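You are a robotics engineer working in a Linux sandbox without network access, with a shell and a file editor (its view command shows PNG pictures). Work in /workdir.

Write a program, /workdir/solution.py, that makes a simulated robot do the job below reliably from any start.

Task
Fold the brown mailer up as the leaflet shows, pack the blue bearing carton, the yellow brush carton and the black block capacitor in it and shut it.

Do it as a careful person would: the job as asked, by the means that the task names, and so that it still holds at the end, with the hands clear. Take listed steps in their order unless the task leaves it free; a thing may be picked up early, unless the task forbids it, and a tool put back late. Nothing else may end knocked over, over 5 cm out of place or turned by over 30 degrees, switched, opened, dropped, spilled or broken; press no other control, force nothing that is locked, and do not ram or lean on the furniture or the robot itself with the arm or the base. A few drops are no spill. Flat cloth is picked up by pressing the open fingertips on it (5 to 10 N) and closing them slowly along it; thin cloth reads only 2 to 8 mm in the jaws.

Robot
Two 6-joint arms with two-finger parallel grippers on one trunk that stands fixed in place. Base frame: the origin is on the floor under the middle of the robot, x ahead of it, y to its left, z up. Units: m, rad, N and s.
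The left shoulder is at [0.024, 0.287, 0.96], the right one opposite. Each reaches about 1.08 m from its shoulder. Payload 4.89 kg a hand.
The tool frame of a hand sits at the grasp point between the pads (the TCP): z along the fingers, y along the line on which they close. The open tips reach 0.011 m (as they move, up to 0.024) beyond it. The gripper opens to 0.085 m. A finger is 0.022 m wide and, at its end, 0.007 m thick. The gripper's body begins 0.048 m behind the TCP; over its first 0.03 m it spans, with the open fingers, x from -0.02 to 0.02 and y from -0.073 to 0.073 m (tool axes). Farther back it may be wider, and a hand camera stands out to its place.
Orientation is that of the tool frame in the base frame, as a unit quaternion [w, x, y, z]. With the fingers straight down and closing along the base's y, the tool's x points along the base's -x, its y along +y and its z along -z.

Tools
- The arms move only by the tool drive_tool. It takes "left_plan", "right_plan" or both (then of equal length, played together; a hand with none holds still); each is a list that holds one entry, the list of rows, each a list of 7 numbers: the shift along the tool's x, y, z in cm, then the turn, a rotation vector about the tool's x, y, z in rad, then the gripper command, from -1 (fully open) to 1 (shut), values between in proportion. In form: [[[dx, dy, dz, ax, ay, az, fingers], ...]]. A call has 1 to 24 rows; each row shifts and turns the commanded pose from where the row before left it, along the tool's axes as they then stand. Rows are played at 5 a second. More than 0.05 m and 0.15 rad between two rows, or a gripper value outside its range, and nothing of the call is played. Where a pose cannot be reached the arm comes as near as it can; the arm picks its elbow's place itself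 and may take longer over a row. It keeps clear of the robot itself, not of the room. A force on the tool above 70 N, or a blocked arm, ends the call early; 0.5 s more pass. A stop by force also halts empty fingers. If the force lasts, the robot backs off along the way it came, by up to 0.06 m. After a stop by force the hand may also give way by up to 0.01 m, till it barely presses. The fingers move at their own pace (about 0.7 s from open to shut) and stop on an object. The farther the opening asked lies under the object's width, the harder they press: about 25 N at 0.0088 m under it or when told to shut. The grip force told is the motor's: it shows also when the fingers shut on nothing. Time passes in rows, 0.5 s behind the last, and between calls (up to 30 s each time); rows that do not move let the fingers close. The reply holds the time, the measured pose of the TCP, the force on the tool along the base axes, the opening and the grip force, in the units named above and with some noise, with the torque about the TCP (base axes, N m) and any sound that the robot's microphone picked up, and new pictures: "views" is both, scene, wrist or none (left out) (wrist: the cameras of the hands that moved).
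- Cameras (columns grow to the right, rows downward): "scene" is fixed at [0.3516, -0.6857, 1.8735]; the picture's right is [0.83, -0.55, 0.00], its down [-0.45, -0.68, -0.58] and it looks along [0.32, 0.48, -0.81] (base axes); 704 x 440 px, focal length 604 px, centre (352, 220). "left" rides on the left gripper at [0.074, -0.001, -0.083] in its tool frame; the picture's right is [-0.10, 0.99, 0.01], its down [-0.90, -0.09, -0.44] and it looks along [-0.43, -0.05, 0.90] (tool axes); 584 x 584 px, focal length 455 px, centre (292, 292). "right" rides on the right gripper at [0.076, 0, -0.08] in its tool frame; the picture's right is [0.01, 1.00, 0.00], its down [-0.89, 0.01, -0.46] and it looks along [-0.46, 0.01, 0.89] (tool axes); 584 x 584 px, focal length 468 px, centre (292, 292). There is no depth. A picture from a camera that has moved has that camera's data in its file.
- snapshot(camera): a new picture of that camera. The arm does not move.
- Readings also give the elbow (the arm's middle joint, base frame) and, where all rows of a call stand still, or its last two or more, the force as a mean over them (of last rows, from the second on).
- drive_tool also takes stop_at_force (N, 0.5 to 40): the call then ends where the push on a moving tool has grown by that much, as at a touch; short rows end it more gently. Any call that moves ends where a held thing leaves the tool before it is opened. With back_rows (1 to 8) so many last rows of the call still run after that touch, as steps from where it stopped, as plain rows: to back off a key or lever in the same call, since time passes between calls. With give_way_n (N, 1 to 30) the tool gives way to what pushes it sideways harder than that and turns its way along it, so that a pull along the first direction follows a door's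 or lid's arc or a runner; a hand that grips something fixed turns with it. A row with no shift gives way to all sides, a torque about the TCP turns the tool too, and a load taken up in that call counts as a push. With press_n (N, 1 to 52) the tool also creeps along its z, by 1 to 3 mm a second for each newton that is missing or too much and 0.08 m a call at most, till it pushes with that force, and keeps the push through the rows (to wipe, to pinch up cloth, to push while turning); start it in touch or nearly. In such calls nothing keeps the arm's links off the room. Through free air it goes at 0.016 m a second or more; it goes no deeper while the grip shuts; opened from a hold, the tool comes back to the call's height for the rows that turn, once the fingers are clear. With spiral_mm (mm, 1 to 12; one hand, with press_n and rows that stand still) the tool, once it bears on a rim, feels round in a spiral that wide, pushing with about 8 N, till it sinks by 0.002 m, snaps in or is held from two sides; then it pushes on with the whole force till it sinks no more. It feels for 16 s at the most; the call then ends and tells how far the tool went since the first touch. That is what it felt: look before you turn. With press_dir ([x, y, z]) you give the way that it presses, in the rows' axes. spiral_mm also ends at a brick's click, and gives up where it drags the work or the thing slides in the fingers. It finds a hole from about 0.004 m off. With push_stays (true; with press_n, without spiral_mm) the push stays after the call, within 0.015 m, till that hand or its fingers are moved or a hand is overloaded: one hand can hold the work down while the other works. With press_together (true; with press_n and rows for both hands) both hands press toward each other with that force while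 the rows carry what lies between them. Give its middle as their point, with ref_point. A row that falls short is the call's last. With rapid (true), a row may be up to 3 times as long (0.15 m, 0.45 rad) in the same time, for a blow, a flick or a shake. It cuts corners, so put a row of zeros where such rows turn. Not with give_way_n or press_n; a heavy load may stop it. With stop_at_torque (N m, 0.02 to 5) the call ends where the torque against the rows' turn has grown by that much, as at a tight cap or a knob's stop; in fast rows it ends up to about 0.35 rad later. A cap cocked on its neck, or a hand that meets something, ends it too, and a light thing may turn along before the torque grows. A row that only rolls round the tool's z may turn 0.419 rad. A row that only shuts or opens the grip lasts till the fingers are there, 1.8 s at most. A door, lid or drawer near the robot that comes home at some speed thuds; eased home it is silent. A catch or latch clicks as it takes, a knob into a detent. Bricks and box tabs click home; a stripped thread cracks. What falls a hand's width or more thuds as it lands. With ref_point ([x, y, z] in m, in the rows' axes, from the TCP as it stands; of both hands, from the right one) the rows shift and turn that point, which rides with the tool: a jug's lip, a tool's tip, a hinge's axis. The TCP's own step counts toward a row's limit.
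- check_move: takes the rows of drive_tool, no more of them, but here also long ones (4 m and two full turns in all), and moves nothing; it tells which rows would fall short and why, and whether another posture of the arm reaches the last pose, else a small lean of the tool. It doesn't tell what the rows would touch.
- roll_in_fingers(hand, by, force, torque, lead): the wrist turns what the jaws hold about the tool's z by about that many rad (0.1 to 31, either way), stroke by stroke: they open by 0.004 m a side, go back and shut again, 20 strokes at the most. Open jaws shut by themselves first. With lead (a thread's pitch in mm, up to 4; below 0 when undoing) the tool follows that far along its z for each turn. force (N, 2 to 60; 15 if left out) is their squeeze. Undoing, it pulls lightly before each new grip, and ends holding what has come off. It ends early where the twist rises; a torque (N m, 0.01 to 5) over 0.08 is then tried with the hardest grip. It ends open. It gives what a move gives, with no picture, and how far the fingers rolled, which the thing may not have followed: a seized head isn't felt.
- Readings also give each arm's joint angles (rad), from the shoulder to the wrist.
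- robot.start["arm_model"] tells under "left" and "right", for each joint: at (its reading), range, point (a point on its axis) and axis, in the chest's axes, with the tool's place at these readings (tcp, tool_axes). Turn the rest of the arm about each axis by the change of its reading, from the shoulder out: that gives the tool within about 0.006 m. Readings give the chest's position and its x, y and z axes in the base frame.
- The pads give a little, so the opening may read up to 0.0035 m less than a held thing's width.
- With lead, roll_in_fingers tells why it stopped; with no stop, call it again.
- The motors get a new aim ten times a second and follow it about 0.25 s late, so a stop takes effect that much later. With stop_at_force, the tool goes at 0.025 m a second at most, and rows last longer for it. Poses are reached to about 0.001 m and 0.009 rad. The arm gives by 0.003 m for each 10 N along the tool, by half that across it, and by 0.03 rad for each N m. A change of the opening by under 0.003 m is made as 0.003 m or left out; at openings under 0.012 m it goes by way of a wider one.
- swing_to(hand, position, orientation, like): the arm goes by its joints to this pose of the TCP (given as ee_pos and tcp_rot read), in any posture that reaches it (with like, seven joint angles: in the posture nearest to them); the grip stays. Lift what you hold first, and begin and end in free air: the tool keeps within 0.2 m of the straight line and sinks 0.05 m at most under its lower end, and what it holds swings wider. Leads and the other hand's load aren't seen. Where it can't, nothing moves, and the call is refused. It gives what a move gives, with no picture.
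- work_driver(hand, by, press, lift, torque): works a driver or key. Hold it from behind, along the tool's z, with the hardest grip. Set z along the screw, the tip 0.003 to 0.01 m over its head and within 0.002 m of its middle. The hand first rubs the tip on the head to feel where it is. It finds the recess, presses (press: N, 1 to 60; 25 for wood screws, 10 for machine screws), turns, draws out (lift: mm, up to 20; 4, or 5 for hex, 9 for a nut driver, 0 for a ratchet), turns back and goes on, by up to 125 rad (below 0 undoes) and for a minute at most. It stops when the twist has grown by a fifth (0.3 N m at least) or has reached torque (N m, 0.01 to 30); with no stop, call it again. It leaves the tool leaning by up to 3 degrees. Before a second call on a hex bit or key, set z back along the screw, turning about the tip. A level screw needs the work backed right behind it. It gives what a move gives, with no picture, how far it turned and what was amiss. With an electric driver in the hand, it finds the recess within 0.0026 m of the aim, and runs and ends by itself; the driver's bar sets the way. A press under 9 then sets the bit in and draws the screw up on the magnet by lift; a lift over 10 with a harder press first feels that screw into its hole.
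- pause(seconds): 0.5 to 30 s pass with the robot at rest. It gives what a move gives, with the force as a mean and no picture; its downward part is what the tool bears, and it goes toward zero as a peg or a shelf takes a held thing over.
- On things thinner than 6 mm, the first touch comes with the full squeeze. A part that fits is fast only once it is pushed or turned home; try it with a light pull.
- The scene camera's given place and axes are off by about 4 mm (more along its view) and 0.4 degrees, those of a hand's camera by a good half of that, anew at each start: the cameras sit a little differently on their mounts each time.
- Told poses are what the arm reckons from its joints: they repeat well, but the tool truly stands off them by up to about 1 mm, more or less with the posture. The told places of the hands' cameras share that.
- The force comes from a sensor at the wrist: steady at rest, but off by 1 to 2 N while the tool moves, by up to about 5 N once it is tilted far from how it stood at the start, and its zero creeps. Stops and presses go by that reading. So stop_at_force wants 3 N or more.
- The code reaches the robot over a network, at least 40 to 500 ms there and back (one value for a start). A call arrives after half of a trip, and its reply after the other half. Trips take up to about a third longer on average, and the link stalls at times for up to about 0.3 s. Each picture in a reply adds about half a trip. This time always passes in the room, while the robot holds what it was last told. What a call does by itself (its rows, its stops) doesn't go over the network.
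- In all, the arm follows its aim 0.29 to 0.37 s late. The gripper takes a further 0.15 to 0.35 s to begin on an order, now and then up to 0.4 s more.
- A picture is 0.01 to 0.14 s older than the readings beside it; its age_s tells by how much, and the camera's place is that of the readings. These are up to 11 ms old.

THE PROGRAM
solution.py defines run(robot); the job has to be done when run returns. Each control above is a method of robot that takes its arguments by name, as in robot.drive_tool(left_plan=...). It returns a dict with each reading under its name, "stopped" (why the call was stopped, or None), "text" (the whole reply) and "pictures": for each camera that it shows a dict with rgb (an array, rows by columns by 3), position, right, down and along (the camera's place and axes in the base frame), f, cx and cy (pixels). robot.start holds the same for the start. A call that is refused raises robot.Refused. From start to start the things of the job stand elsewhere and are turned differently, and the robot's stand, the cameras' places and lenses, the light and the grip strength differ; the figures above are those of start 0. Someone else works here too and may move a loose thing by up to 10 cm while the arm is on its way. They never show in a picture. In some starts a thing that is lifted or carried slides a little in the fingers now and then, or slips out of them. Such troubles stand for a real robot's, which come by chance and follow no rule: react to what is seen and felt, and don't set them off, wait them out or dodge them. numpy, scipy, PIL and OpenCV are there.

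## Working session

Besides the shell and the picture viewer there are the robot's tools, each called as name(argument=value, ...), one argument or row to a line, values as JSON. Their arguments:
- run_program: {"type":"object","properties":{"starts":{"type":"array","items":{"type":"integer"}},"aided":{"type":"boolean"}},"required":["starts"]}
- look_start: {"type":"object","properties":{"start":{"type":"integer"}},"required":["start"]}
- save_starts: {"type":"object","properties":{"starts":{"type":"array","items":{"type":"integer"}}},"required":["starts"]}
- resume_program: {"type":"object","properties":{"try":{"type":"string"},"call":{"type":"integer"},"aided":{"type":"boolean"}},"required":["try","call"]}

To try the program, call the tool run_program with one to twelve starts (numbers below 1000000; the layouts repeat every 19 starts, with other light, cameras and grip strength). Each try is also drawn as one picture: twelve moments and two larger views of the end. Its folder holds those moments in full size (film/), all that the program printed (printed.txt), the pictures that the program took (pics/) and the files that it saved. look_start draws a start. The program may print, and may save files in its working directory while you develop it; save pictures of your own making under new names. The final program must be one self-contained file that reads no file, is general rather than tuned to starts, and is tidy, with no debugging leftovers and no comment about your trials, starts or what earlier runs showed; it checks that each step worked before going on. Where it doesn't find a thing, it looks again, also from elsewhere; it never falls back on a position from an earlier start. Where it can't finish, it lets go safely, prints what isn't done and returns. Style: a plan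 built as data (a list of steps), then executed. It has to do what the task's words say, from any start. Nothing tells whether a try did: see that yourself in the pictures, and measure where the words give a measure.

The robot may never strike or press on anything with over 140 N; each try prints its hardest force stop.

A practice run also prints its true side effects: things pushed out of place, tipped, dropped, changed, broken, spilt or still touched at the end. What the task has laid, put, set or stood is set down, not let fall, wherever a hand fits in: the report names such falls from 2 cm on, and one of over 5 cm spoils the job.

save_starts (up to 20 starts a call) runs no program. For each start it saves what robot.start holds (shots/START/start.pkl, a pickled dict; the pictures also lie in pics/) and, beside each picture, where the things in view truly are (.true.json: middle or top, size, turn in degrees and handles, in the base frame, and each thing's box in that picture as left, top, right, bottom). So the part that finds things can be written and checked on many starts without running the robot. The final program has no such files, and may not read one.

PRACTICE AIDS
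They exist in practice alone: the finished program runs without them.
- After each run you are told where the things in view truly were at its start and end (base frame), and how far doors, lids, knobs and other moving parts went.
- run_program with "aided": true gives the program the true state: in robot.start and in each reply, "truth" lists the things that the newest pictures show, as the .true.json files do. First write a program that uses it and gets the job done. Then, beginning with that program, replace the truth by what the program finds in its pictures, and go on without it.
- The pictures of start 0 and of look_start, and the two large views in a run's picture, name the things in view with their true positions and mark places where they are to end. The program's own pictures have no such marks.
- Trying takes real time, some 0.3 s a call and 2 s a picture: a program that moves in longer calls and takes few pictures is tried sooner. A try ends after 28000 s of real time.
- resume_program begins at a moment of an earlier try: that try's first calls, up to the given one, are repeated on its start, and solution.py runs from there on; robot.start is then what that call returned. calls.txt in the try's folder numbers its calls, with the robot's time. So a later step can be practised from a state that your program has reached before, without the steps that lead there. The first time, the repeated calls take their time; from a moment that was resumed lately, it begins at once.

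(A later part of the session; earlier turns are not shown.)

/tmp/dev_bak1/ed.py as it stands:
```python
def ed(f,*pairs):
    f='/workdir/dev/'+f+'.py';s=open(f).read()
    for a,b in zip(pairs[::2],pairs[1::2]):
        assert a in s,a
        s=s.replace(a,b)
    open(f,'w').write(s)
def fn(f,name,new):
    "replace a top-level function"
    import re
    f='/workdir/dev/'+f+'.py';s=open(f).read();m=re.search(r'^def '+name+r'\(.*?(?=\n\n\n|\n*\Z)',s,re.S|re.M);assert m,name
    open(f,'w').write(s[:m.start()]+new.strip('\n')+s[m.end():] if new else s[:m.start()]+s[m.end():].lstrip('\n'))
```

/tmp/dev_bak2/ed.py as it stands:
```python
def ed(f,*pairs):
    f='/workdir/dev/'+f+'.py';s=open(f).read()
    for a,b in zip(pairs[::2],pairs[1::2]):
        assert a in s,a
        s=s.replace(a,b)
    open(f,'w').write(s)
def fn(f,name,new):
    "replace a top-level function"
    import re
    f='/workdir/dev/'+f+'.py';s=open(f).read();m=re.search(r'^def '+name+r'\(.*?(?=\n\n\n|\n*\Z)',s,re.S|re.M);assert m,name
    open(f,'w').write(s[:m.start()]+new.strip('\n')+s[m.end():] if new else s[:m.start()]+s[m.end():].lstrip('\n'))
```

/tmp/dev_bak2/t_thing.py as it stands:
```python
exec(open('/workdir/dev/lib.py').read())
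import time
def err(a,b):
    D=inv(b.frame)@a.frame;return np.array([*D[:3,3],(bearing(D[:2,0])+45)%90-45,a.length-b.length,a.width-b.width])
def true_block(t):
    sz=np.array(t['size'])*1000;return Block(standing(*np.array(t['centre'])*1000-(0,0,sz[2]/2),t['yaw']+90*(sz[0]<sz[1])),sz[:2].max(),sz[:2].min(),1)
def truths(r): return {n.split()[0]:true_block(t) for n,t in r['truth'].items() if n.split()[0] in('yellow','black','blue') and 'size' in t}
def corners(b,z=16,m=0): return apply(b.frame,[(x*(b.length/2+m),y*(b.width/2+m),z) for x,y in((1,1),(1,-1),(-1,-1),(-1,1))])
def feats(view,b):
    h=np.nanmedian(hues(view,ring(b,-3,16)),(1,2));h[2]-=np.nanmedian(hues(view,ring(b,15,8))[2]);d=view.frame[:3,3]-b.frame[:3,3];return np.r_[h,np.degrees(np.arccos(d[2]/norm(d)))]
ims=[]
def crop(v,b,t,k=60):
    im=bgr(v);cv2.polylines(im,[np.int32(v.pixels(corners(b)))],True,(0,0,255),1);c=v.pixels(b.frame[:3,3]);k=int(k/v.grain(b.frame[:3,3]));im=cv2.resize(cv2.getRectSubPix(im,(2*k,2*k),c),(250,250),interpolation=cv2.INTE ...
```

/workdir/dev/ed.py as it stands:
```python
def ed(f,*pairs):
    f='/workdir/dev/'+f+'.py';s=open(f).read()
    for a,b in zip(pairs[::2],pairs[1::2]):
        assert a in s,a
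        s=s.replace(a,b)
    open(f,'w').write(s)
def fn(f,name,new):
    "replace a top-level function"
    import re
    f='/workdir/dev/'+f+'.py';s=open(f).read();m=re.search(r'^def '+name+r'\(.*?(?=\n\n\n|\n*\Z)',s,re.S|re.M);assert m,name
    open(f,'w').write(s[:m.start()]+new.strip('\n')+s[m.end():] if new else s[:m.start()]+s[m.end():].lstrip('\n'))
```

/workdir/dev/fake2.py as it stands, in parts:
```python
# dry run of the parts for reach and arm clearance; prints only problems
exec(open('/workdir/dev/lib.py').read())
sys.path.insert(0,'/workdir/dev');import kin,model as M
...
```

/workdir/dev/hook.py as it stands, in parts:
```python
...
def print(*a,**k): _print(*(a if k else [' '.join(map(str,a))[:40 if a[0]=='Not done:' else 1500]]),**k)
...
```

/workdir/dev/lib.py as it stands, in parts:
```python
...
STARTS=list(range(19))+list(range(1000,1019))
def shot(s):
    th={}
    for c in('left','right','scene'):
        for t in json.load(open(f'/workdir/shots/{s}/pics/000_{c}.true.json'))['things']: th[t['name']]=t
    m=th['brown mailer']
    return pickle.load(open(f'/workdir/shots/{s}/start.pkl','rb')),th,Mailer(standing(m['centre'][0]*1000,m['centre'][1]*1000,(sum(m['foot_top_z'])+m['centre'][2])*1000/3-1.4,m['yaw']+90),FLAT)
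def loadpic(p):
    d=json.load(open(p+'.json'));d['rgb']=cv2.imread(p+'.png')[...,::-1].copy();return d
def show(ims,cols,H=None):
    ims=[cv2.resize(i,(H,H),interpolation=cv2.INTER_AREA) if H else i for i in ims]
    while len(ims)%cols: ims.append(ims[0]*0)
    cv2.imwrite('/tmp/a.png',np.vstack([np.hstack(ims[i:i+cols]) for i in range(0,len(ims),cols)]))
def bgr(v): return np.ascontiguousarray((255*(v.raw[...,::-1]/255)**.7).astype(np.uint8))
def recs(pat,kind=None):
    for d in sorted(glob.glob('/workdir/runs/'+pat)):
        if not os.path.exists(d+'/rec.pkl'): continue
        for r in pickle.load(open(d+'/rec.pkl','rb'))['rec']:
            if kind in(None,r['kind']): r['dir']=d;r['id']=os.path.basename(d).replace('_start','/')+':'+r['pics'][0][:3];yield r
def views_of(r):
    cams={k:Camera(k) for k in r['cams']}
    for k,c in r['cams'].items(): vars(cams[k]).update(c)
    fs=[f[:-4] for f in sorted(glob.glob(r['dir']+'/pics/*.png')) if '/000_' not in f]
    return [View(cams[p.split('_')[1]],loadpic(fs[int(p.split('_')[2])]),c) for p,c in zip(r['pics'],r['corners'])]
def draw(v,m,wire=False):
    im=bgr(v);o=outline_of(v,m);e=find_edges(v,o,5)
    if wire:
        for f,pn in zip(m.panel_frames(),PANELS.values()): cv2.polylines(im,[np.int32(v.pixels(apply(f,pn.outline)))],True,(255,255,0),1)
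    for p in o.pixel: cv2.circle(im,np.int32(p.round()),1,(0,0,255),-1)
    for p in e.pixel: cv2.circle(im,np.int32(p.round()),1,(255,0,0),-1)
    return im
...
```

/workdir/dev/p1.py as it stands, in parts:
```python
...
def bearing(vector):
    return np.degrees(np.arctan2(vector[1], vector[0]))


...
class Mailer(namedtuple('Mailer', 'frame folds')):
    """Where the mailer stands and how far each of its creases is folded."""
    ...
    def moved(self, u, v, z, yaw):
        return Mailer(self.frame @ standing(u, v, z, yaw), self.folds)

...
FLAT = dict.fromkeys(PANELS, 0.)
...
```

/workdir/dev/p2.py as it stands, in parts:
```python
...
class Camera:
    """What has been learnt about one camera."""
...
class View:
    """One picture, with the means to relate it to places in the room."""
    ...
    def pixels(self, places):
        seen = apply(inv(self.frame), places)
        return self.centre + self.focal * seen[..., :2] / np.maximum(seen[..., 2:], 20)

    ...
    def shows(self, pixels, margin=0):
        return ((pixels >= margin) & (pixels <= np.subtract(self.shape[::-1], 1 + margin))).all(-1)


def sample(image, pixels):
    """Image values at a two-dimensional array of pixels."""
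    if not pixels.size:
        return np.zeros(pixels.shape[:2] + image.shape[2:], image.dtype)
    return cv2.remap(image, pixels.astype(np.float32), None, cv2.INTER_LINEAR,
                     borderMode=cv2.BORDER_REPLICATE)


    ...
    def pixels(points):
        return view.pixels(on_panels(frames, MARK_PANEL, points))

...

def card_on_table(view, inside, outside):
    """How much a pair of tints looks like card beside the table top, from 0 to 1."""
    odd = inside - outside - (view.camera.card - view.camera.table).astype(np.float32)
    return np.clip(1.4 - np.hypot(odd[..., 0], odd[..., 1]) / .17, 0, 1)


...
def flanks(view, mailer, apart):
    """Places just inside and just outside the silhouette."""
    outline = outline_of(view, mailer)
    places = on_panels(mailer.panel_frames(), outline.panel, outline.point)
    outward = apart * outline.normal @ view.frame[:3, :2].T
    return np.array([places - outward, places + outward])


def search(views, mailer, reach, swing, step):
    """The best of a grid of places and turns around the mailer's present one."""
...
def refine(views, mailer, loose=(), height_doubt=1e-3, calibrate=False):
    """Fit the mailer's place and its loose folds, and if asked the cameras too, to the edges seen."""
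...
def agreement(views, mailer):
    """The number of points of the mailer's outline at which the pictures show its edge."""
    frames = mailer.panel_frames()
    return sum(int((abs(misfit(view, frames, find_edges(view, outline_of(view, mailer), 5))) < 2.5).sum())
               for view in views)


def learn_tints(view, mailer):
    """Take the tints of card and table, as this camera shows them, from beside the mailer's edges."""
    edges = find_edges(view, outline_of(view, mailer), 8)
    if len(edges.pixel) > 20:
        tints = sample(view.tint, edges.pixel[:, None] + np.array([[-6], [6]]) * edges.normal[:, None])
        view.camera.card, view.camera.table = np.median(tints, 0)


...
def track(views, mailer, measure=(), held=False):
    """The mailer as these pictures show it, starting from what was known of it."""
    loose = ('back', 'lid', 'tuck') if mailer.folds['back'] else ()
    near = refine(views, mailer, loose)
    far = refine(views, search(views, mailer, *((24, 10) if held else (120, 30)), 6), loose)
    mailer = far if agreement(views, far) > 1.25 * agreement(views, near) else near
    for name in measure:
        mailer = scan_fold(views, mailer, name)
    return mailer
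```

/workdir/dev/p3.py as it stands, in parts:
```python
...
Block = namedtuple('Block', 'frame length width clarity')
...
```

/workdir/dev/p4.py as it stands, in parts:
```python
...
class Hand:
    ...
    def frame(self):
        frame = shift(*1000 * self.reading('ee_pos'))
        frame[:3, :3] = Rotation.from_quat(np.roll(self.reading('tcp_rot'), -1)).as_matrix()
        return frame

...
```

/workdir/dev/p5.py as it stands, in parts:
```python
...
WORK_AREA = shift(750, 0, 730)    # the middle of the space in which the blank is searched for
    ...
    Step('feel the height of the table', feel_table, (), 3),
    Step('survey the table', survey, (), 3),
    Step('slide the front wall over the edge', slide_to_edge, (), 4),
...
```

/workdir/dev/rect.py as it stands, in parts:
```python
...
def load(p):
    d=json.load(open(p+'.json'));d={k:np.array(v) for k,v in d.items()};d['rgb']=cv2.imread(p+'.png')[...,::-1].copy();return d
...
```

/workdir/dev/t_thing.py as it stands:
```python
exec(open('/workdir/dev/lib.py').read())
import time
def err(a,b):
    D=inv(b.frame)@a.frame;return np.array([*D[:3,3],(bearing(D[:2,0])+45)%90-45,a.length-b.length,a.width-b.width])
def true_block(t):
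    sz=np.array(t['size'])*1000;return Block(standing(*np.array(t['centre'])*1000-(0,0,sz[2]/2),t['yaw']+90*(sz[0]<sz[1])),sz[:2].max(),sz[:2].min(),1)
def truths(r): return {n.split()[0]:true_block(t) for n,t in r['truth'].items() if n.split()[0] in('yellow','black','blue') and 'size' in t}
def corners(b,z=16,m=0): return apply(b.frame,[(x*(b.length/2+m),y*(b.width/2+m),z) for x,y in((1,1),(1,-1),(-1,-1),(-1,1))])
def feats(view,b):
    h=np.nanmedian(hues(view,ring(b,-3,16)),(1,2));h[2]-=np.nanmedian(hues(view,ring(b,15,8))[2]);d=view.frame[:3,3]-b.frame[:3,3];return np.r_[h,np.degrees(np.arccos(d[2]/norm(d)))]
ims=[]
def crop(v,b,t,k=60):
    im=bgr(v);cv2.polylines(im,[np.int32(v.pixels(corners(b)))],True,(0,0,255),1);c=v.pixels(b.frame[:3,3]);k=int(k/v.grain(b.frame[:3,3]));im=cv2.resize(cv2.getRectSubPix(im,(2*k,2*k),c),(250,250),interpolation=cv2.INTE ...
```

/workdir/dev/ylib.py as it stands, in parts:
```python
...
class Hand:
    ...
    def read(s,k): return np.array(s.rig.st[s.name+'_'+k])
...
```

View /tmp/a.png

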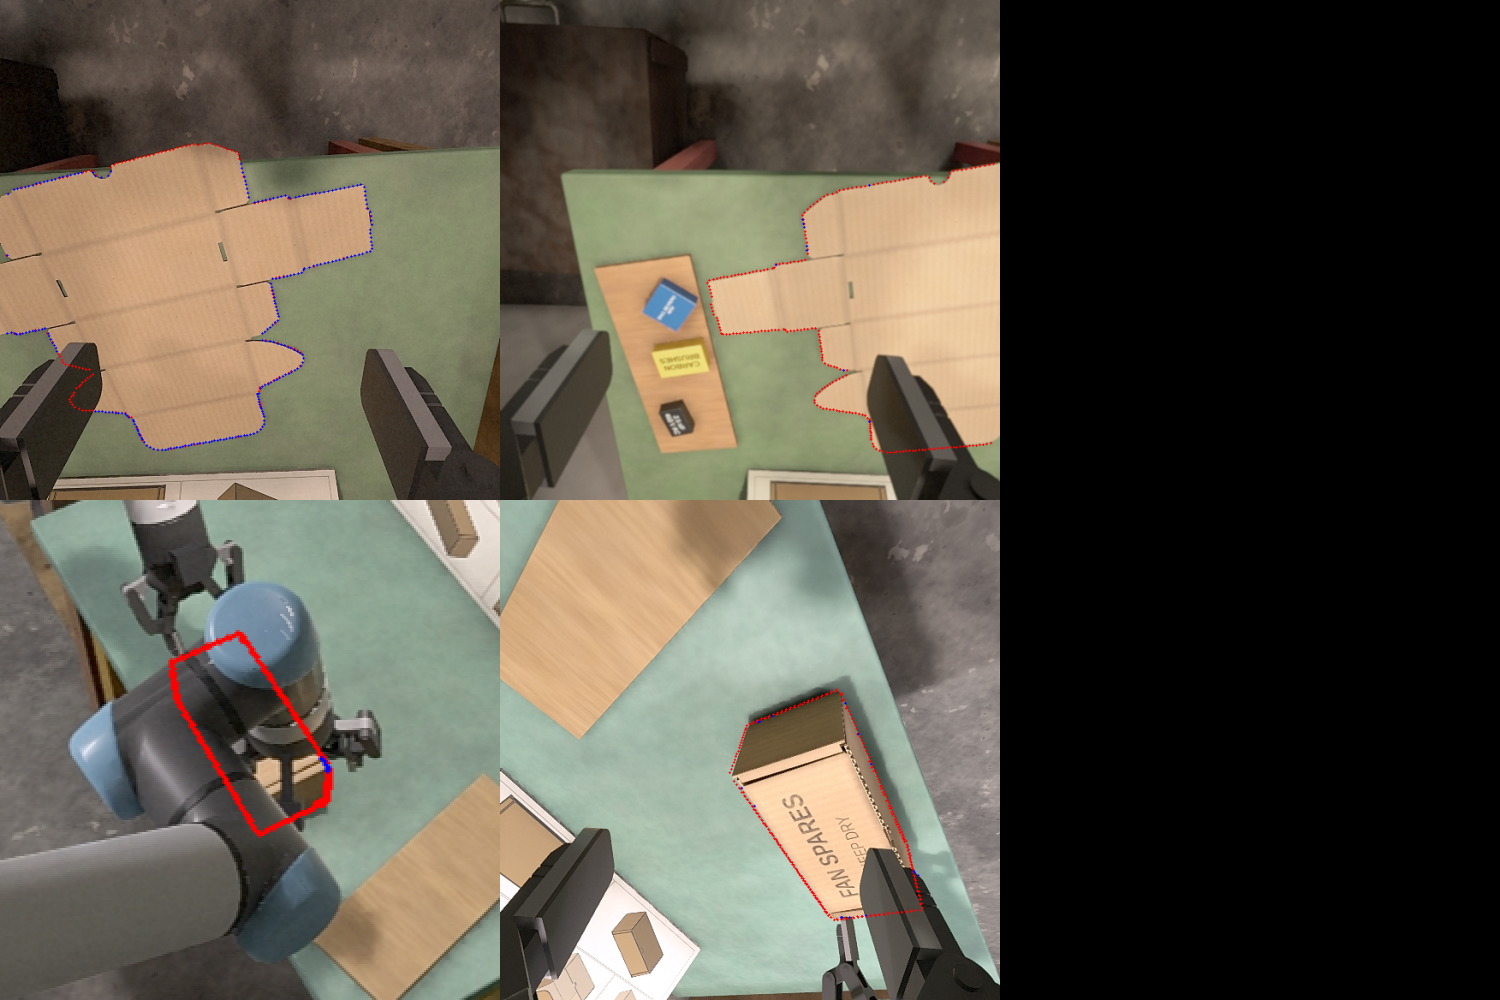

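```bash
cd /workdir && cat > dev/t_tint.py <<'E'
exec(open('/workdir/dev/lib.py').read())
D=[]
for r in recs('0[45]*','track'):
    m=Mailer(*(r['true'] or r['prior']))
    if r['step'].startswith('slide') and not r['true']: continue
    for v in views_of(r):
        px=v.pixels(flanks(v,m,5));ok=v.shows(px).all(0)&~sample(np.uint8(v.hidden),px).any(0)
        if ok.sum()<20: continue
        t=sample(v.tint,px)[:,ok];c=sample(v.colour,px)[:,ok]
        D.append(dict(id=r['id'],step=r['step'],cam=v.camera.name,t=t,c=c,card=v.camera.card,table=v.camera.table))
for s in STARTS:
    st,th,m=shot(s)
    for n in('scene','left','right'):
        v=View(Camera(n),st['pictures'][n]);px=v.pixels(flanks(v,m,8));ok=v.shows(px).all(0)
        if ok.sum()>100: D.append(dict(id=str(s),step='start',cam=n,t=sample(v.tint,px)[:,ok],c=sample(v.colour,px)[:,ok],card=v.camera.card,table=v.camera.table))
pickle.dump(D,open('/tmp/tints.pkl','wb'))
E
python3 dev/t_tint.py; cat > /tmp/t13.py <<'E'
exec(open('/workdir/dev/lib.py').read())
D=pickle.load(open('/tmp/tints.pkl','rb'))
def plot(P,t,r=1,lim=(-.4,.8,-.7,.5)):
    H=np.histogram2d(-P[:,1],P[:,0],(120,120),((-lim[3],-lim[2]),lim[:2]))[0];im=cv2.resize(np.uint8(255*(H/H.max())**.4),(372,372),interpolation=cv2.INTER_NEAREST);im=cv2.cvtColor(im,8)
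    for x in np.arange(-.6,.81,.2):
        i=int((x-lim[0])*310);j=int((lim[3]-x)*310);c=(0,0,255) if abs(x)<.01 else (90,50,0);im[::3,i:i+1]=c;im[j:j+1,::3]=c
    cv2.putText(im,t,(3,14),0,.5,(0,255,255));return im
df=lambda d:d['t'][0]-d['t'][1]
S=[d for d in D if d['step'] in('start','survey the table')]
ims=[plot(np.array([np.median(df(d),0) for d in S]),'median diffs flat'),plot(np.vstack([np.median(d['t'],1) for d in S]),'median tints flat'),plot(np.vstack([df(d) for d in D]),'all diffs'),
 plot(np.vstack([df(d) for d in D if 'shut' in d['step'] and d['cam']=='right']),'shut diffs')]
for i,c in(('053/1999:013','right'),('053/2013:355','right')):
    d=[d for d in D if d['id']==i and d['cam']==c][0];ims+=[plot(df(d),i+' diff'),plot(np.vstack(d['t']),'tints')];print(np.median(d['c'],1))
show(ims,4)
E
python3 /tmp/t13.py
```

```text
Traceback (most recent call last):
  File "/workdir/dev/t_tint.py", line 6, in <module>
    for v in views_of(r):
             ~~~~~~~~^^^
  File "<string>", line 27, in views_of
IndexError: list index out of range
Traceback (most recent call last):
  File "/tmp/t13.py", line 2, in <module>
    D=pickle.load(open('/tmp/tints.pkl','rb'))
                  ~~~~^^^^^^^^^^^^^^^^^^^^^^^
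FileNotFoundError: [Errno 2] No such file or directory: '/tmp/tints.pkl'
```

View /tmp/a.png

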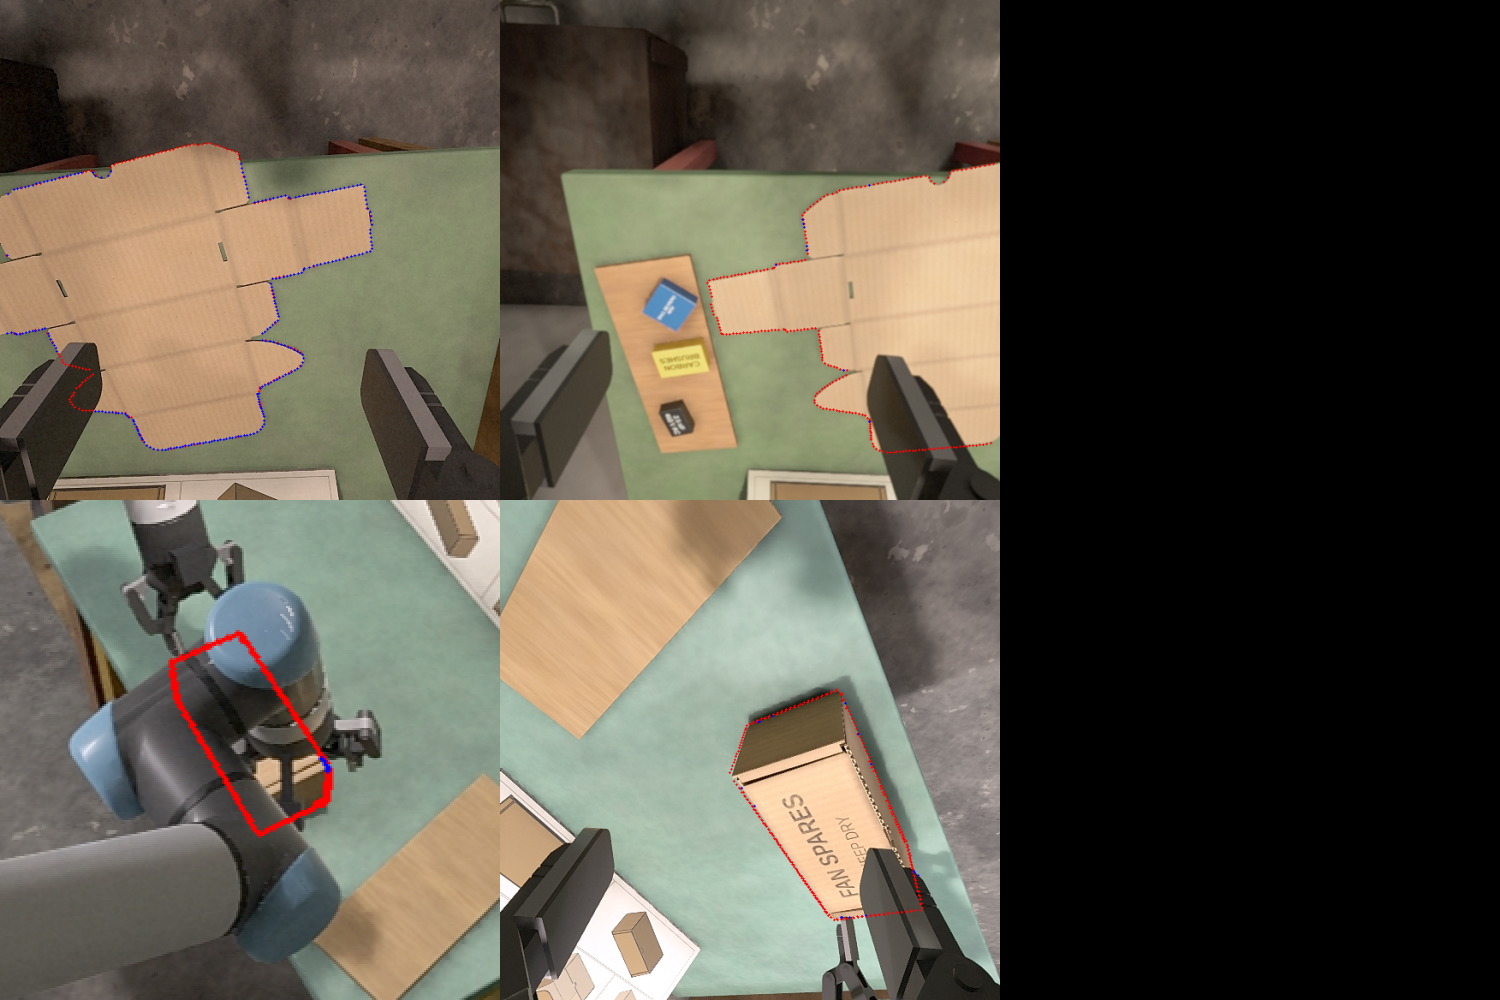

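```bash
cd /workdir && mv runs/052_start1908/rec.pkl runs/052_start1908/rec_resumed.pkl; rm /tmp/a.png; python3 dev/t_tint.py && python3 /tmp/t13.py
```

```text
Traceback (most recent call last):
  File "/workdir/dev/t_tint.py", line 6, in <module>
    for v in views_of(r):
             ~~~~~~~~^^^
  File "<string>", line 27, in views_of
IndexError: list index out of range
```

View /tmp/a.png

```text
The path /tmp/a.png does not exist. Please provide a valid path.
```

```bash
cd /workdir && for d in runs/04[89]* runs/05*; do echo -n "$(basename $d):$(ls $d/pics/*.png | wc -l) "; done; echo; ls runs/053_start2013/pics/*.png | tail -4; grep -c . runs/053_start2013/calls.txt; df -h /workdir | tail -1
```

```text
048_start1009:90 049_start1000:90 049_start1003:90 049_start1005:92 049_start1012:90 049_start1017:92 050_start1900:74 050_start1901:93 050_start1904:57 050_start1906:93 050_start1907:65 050_start1908:87 051_start1908:58 051_start1911:96 051_start1913:97 051_start1914:95 051_start1916:95 051_start1918:57 052_start1908:23 053_start1995:73 053_start1997:95 053_start1999:24 053_start2002:95 053_start2005:95 053_start2013:100 
runs/053_start2013/pics/390_scene.png
runs/053_start2013/pics/391_right.png
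runs/053_start2013/pics/393_scene.png
runs/053_start2013/pics/394_right.png
364
/dev/vda        252G  3.3G   78G   5% /
```

```bash
cd /workdir && python3 - <<'E'
exec(open('/workdir/dev/lib.py').read())
bad=[]
for r in recs('0[45]*','track'):
    n=len([f for f in glob.glob(r['dir']+'/pics/*.png') if '/000_' not in f])
    if max(int(p.split('_')[2]) for p in r['pics'])>=n: bad.append((r['id'],r['pics'],n))
print(bad[:8])
E
grep -n -i "snapshot" runs/053_start2013/calls.txt | wc -l; tail -7 runs/053_start2013/calls.txt | cut -c1-100; ls runs/053_start2013/pics | grep -v "png\|json"
```

```text
97
358 759.7 s snapshot
359 760.0 s snapshot
360 765.5 s drive_tool
361 765.8 s snapshot
362 766.1 s snapshot
363 772.8 s drive_tool
364 775.7 s drive_toolTraceback (most recent call last):
  File "<stdin>", line 5, in <module>
  File "<stdin>", line 5, in <genexpr>
IndexError: list index out of range
```

```bash
cd /workdir && python3 - <<'E'
exec(open('/workdir/dev/lib.py').read())
print({(r['id'][:8],p) for r in recs('0[45]*','track') for p in r['pics'] if p.count('_')<2}.__len__(),{r['id'][:8] for r in recs('0[45]*','track') for p in r['pics'] if p.count('_')<2})
E
sed -i "s/            if kind in(None,r\['kind'\]):/            if kind in(None,r['kind']) and r['pics'][0].count('_')==2:/" dev/lib.py; python3 dev/t_tint.py && python3 /tmp/t13.py
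```

```text
9 {'047/1009'}
[[206.09 160.83 114.99]
 [114.94 123.1   83.81]]
[[122.44  93.44  70.35]
 [124.88 143.84 130.48]]
```

View /tmp/a.png

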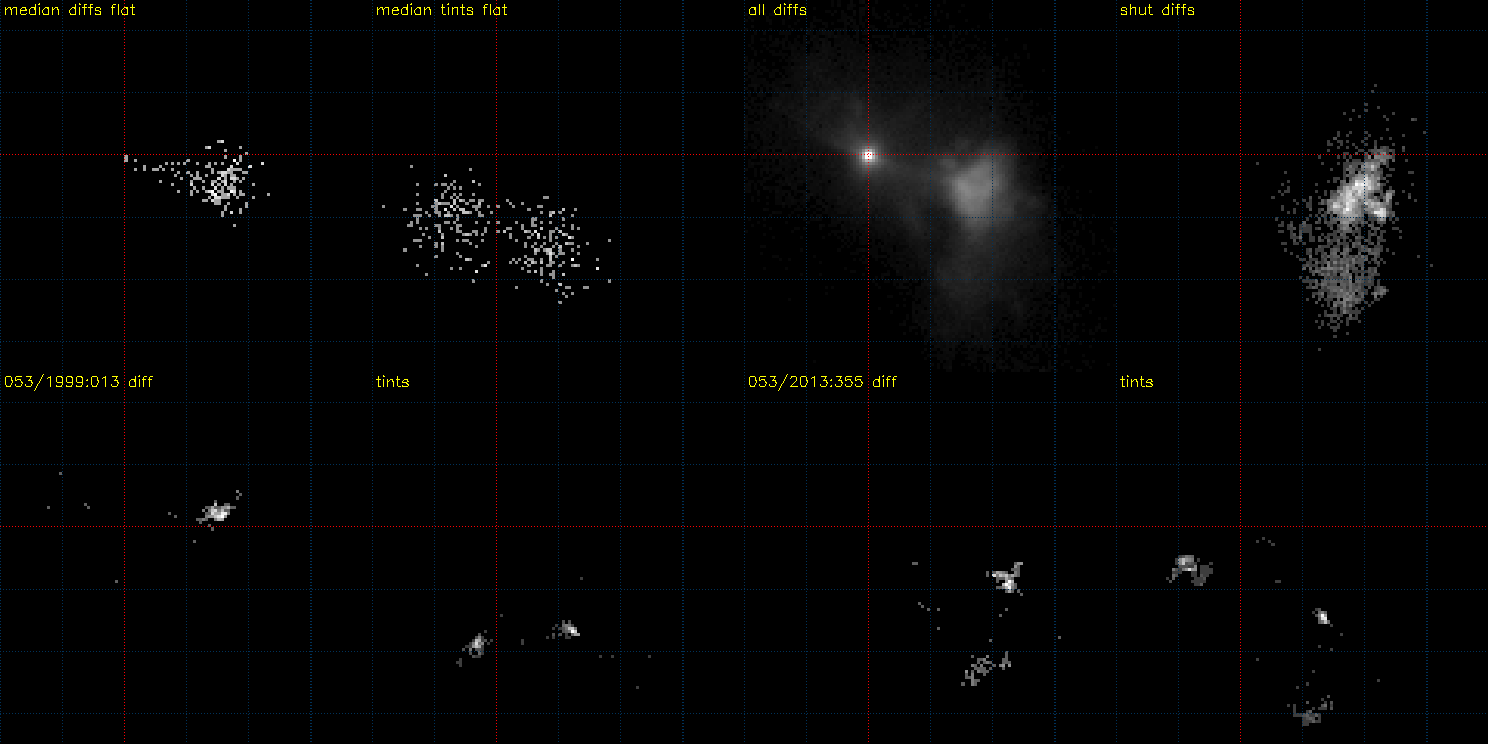

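```bash
cd /workdir && python3 - <<'E'
exec(open('/workdir/dev/ed.py').read())
fn('p2','card_on_table','''
def card_on_table(inside, outside):
    """How much a pair of tints looks like card, lit or shaded, beside the table top; from 0 to 1."""
    redder, bluer = np.moveaxis(inside - outside, -1, 0)
    return np.clip((redder - .12) / .14, 0, 1) * np.clip((.2 - bluer) / .12, 0, 1)
''')
ed('p2','card_on_table(view, ','card_on_table(')
E
cat > dev/t_track.py <<'E'
exec(open('/workdir/dev/lib.py').read())
import multiprocessing as mp;cv2.setNumThreads(1)
if 'old' in sys.argv: exec(open('/tmp/dev_bak2/p2.py').read())
def e(a,b): D=inv(b.frame)@a.frame;return np.array([*D[:2,3],bearing(D[:2,0]),a.folds['back']-b.folds['back']])
def one(r):
    V=views_of(r);P=Mailer(*r['prior']);T=Mailer(*(r['true'] or r['prior']));rng=np.random.default_rng(int(r['id'][-3:]))
    m=track(V,P.moved(*rng.uniform(-1,1,4)*((8,8,0,4) if r['held'] else (60,60,0,15))),(),r['held'])
    return r['id'],r['step'],e(m,T),agreement(V,m),agreement(V,refine(V,T.moved(45,-35,0,9)))
R=[r for r in recs(sys.argv[1],'track') if r['true'] or not r['step'].startswith('slide')][::int(sys.argv[2])]
O=mp.Pool(2).map(one,R,1);E=abs(np.array([o[2] for o in O]))
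print(len(O),np.percentile(E,(50,95,100),0).round(1).tolist(),np.percentile([o[3:] for o in O],(0,5,50,95,100),0).T.round().tolist())
for o in O:
    if abs(o[2][:3]).max()>3.3 or o[3]<90: print(*o)
E
export OMP_NUM_THREADS=1 OPENBLAS_NUM_THREADS=1; time python3 dev/t_track.py '0[45]*' 5 | tail -14; time python3 dev/t_track.py '0[45]*' 5 old | tail -14
```

```text
138 [[0.4, 0.5, 0.3, 0.3], [1.5, 1.6, 0.6, 1.5], [2.6, 5.4, 0.9, 3.2]] [[216.0, 309.0, 456.0, 747.0, 903.0], [2.0, 11.0, 44.0, 77.0, 101.0]]
051/1913:148 lift the left side flap [ 0.13 -5.44 -0.9   3.17] 302 49
138 [[0.4, 0.5, 0.3, 0.3], [1.5, 1.6, 0.6, 1.3], [2.8, 8.7, 0.9, 2.3]] [[69.0, 228.0, 396.0, 681.0, 782.0], [0.0, 5.0, 32.0, 63.0, 84.0]]
051/1913:148 lift the left side flap [ 0.08 -8.67 -0.68 -0.56] 196 26
053/2013:343 crease the tuck flap [ 0.06 -1.15 -0.13 -0.25] 69 5
real	0m55.817s
user	1m45.134s
sys	0m3.903s

real	0m56.880s
user	1m47.507s
sys	0m3.555s
```

```bash
cd /workdir && python3 - <<'E'
exec(open('/workdir/dev/ed.py').read())
ed('p2',"    loose = ('back', 'lid', 'tuck') if mailer.folds['back'] else ()","    loose = sorted({'back', 'lid', 'tuck', *measure}) if mailer.folds['back'] else ()")
s=open('dev/t_track.py').read()
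s=s.replace("15))),(),r['held'])","15))),r['measure'],r['held'])").replace("def e(a,b)","scan_fold=lambda v,m,n:m\ndef e(a,b)")
open('dev/t_track.py','w').write(s)
E
cat > dev/t_start.py <<'E'
exec(open('/workdir/dev/lib.py').read())
import multiprocessing as mp;cv2.setNumThreads(1)
def one(s):
    if isinstance(s,int): st,th,T=shot(s);P=st['pictures']
    else: T=shot(int(s.split('start')[1])%19)[2];P={n:loadpic(f'{s}/pics/000_{n}') for n in('scene','left','right')}
    V=[View(Camera(n),P[n]) for n in('scene','left','right')]
    m=refine(V,search(V,Mailer(WORK_AREA,FLAT),320,48,10),height_doubt=30,calibrate=True)
    for v in V: learn_tints(v,m)
    D=inv(T.frame)@m.frame;return s,np.array([*D[:3,3],bearing(D[:2,0])]),agreement(V,m)
O=mp.Pool(2).map(one,STARTS+sorted(glob.glob('/workdir/runs/05[013-9]*')),1)
print(len(O),np.percentile(abs(np.array([o[1] for o in O])),(50,100),0).round(1).tolist(),sorted(o[2] for o in O)[:5])
for o in O:
    if abs(o[1][[0,1,3]]).max()>6: print(*o)
E
export OMP_NUM_THREADS=1 OPENBLAS_NUM_THREADS=1; time python3 dev/t_track.py '0[45]*' 1 | tail -14; time python3 dev/t_start.py
```

```text
689 [[0.4, 0.5, 0.2, 0.3], [1.4, 1.5, 0.6, 1.5], [4.3, 5.7, 1.1, 3.2]] [[208.0, 304.0, 462.0, 671.0, 942.0], [0.0, 10.0, 44.0, 77.0, 123.0]]
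049/1000:013 survey the table [-0.88 -3.3   0.12  0.  ] 715 72
049/1012:013 survey the table [ 0.39  4.5  -0.23  0.  ] 834 71
050/1900:013 survey the table [ 4.31  2.11 -0.34  0.  ] 570 49
050/1906:013 survey the table [-2.27  3.87  0.41  0.  ] 557 61
051/1913:148 lift the left side flap [ 0.36 -5.74 -1.04  2.83] 301 49
56 [[1.3, 1.4, 1.2, 0.2], [5.9, 5.1, 3.5, 0.7]] [498, 525, 527, 537, 544]
real	4m22.447s
user	8m22.428s
sys	0m16.015s

real	1m22.253s
user	2m31.312s
sys	0m8.947s
```

```bash
cd /workdir && cat > /tmp/t14.py <<'E'
exec(open('/workdir/dev/t_thing.py').read())
r=[r for r in recs('051_start1913','track') if r['id'].endswith('148')][0];V=views_of(r);T=Mailer(*r['true']);m=track(V,Mailer(*r['prior']),r['measure'],True)
print({k:v for k,v in T.folds.items() if 'left' in k or k in('front','back')},r['truth'].get('brown mailer'),T.frame[2,3])
A=[draw(v,T,True) for v in V];A[0]=cv2.getRectSubPix(A[0],(260,260),V[0].pixels(T.frame[:3,3]));A.append(draw(V[1],m,True))
r=list(recs('053_start1995','hover'))
for q in(r[-1],r[-4],r[1]):
    v=views_of(q)[0];b=Block(*q['block']);im=bgr(v);cv2.polylines(im,[np.int32(v.pixels(corners(b)))],True,(0,0,255),1);A.append(cv2.getRectSubPix(im,(260,260),v.pixels(b.frame[:3,3])))
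show(A,3,480)
E
python3 /tmp/t14.py; grep -A14 "^#16" runs/051_start1913/log.txt | cut -c1-130
```

```text
{'front': 89.1, 'back': 60.5, 'left front ear': np.float64(69.0), 'left back ear': np.float64(72.0), 'left outer': 37, 'left rim': -0.3, 'left inner': -0.1, 'left wing': 0.0} {'name': 'brown mailer', 'centre': [0.682, -0.205, 0.736], 'size': [0.196, 0.083, 0.003], 'yaw': -93.0, 'tilt': 5, 'foot_top_z': [0.726, 0.746]} 726.0452060944112
#16 lift the left side flap call 137 t 290.3
    . 138 L[ -9.7 142.7 182.9] F[ 0.2 -0.6 -0.7] w0.0 g19 R[-41.5 -66.4 47.4] F[ 0.8 -0.1 0.6] w2.8 g18
    . 139 L[-72.8 221.3 37.6] F[ 1.1 -1.5 -0.9] w0.0 g19 R[-41.5 -66.4 47.4] F[0.7 0.1 0.3] w2.8 g18
    . 140 L[-72.8 221.3 37.4] F[ 1.3 -1.6 -0.9] w0.0 g19 R[-14.3 -66.3 78.5] F[0.4 0.6 0.7] w2.8 g19
    . 141 L[-24.4 221.4 13.3] F[ 0.5 -1.4 -1.5] w0.0 g19 R[-14.3 -66.6 78.4] F[0.8 0.7 0.3] w2.8 g18
    . 142 L[-24.7 221.1 13.2] F[-0.3 -1.4 -1.4] w0.0 g19 R[-40.7 -66.7 47.2] F[ 2. -0.3 0.5] w3.2 g18
    . 143 L[-24.5 98.9 125.5] F[ 0.9 -0.6 -1.3] w0.0 g19 R[-41.1 -66.8 47.5] F[ 0.5 -0.7 1.6] w2.8 g18
    . 144 L[-24.4 98.9 125.6] F[ 1. -0.6 -1.1] w0.0 g19 R[-41. -66.8 47.5] F[ 0.8 -0.3 1.6] w2.8 g18
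    . 145 L[-24.5 216. 35.7] F[ 0.6 -1.6 -0.6] w0.0 g18 R[-41. -66.7 47.3] F[0.8 0.1 0.8] w3.2 g18
    . 146 L[-59.2 169.6 170.9] F[ 1.1 -0.8 -1. ] w0.0 g18 R[-41.1 -66.6 47.4] F[0.7 0.7 0.9] w2.8 g18
    . 147 L[-14.2 144.8 195.7] F[ 0.5 -0.5 -0.5] w84.8 g0 R[-41. -66.6 47.4] F[0.3 0.9 1.3] w2.8 g18
  see 148 moved[ 1.4 -6.9 -0.1] n[79, 80] 1s B=60(60) LO=33(37) RI=90(85) err[ 0.3 -8.9 -0.6]
#17 roll the left side wall in call 149 t 317.8
    . 150 L[ 0.3 277.4 70.5] F[ 0.5 0.3 -0.1] w62.4 g0 R[-42.4 -59.7 47.3] F[0.6 0.4 0.7] w2.8 g18
    . 151 L[ 0.4 137.5 121.2] F[ 0.3 0.7 -0.1] w62.4 g0 R[-42.4 -60. 47.2] F[ 1.3 -0.4 0.5] w2.8 g18
```

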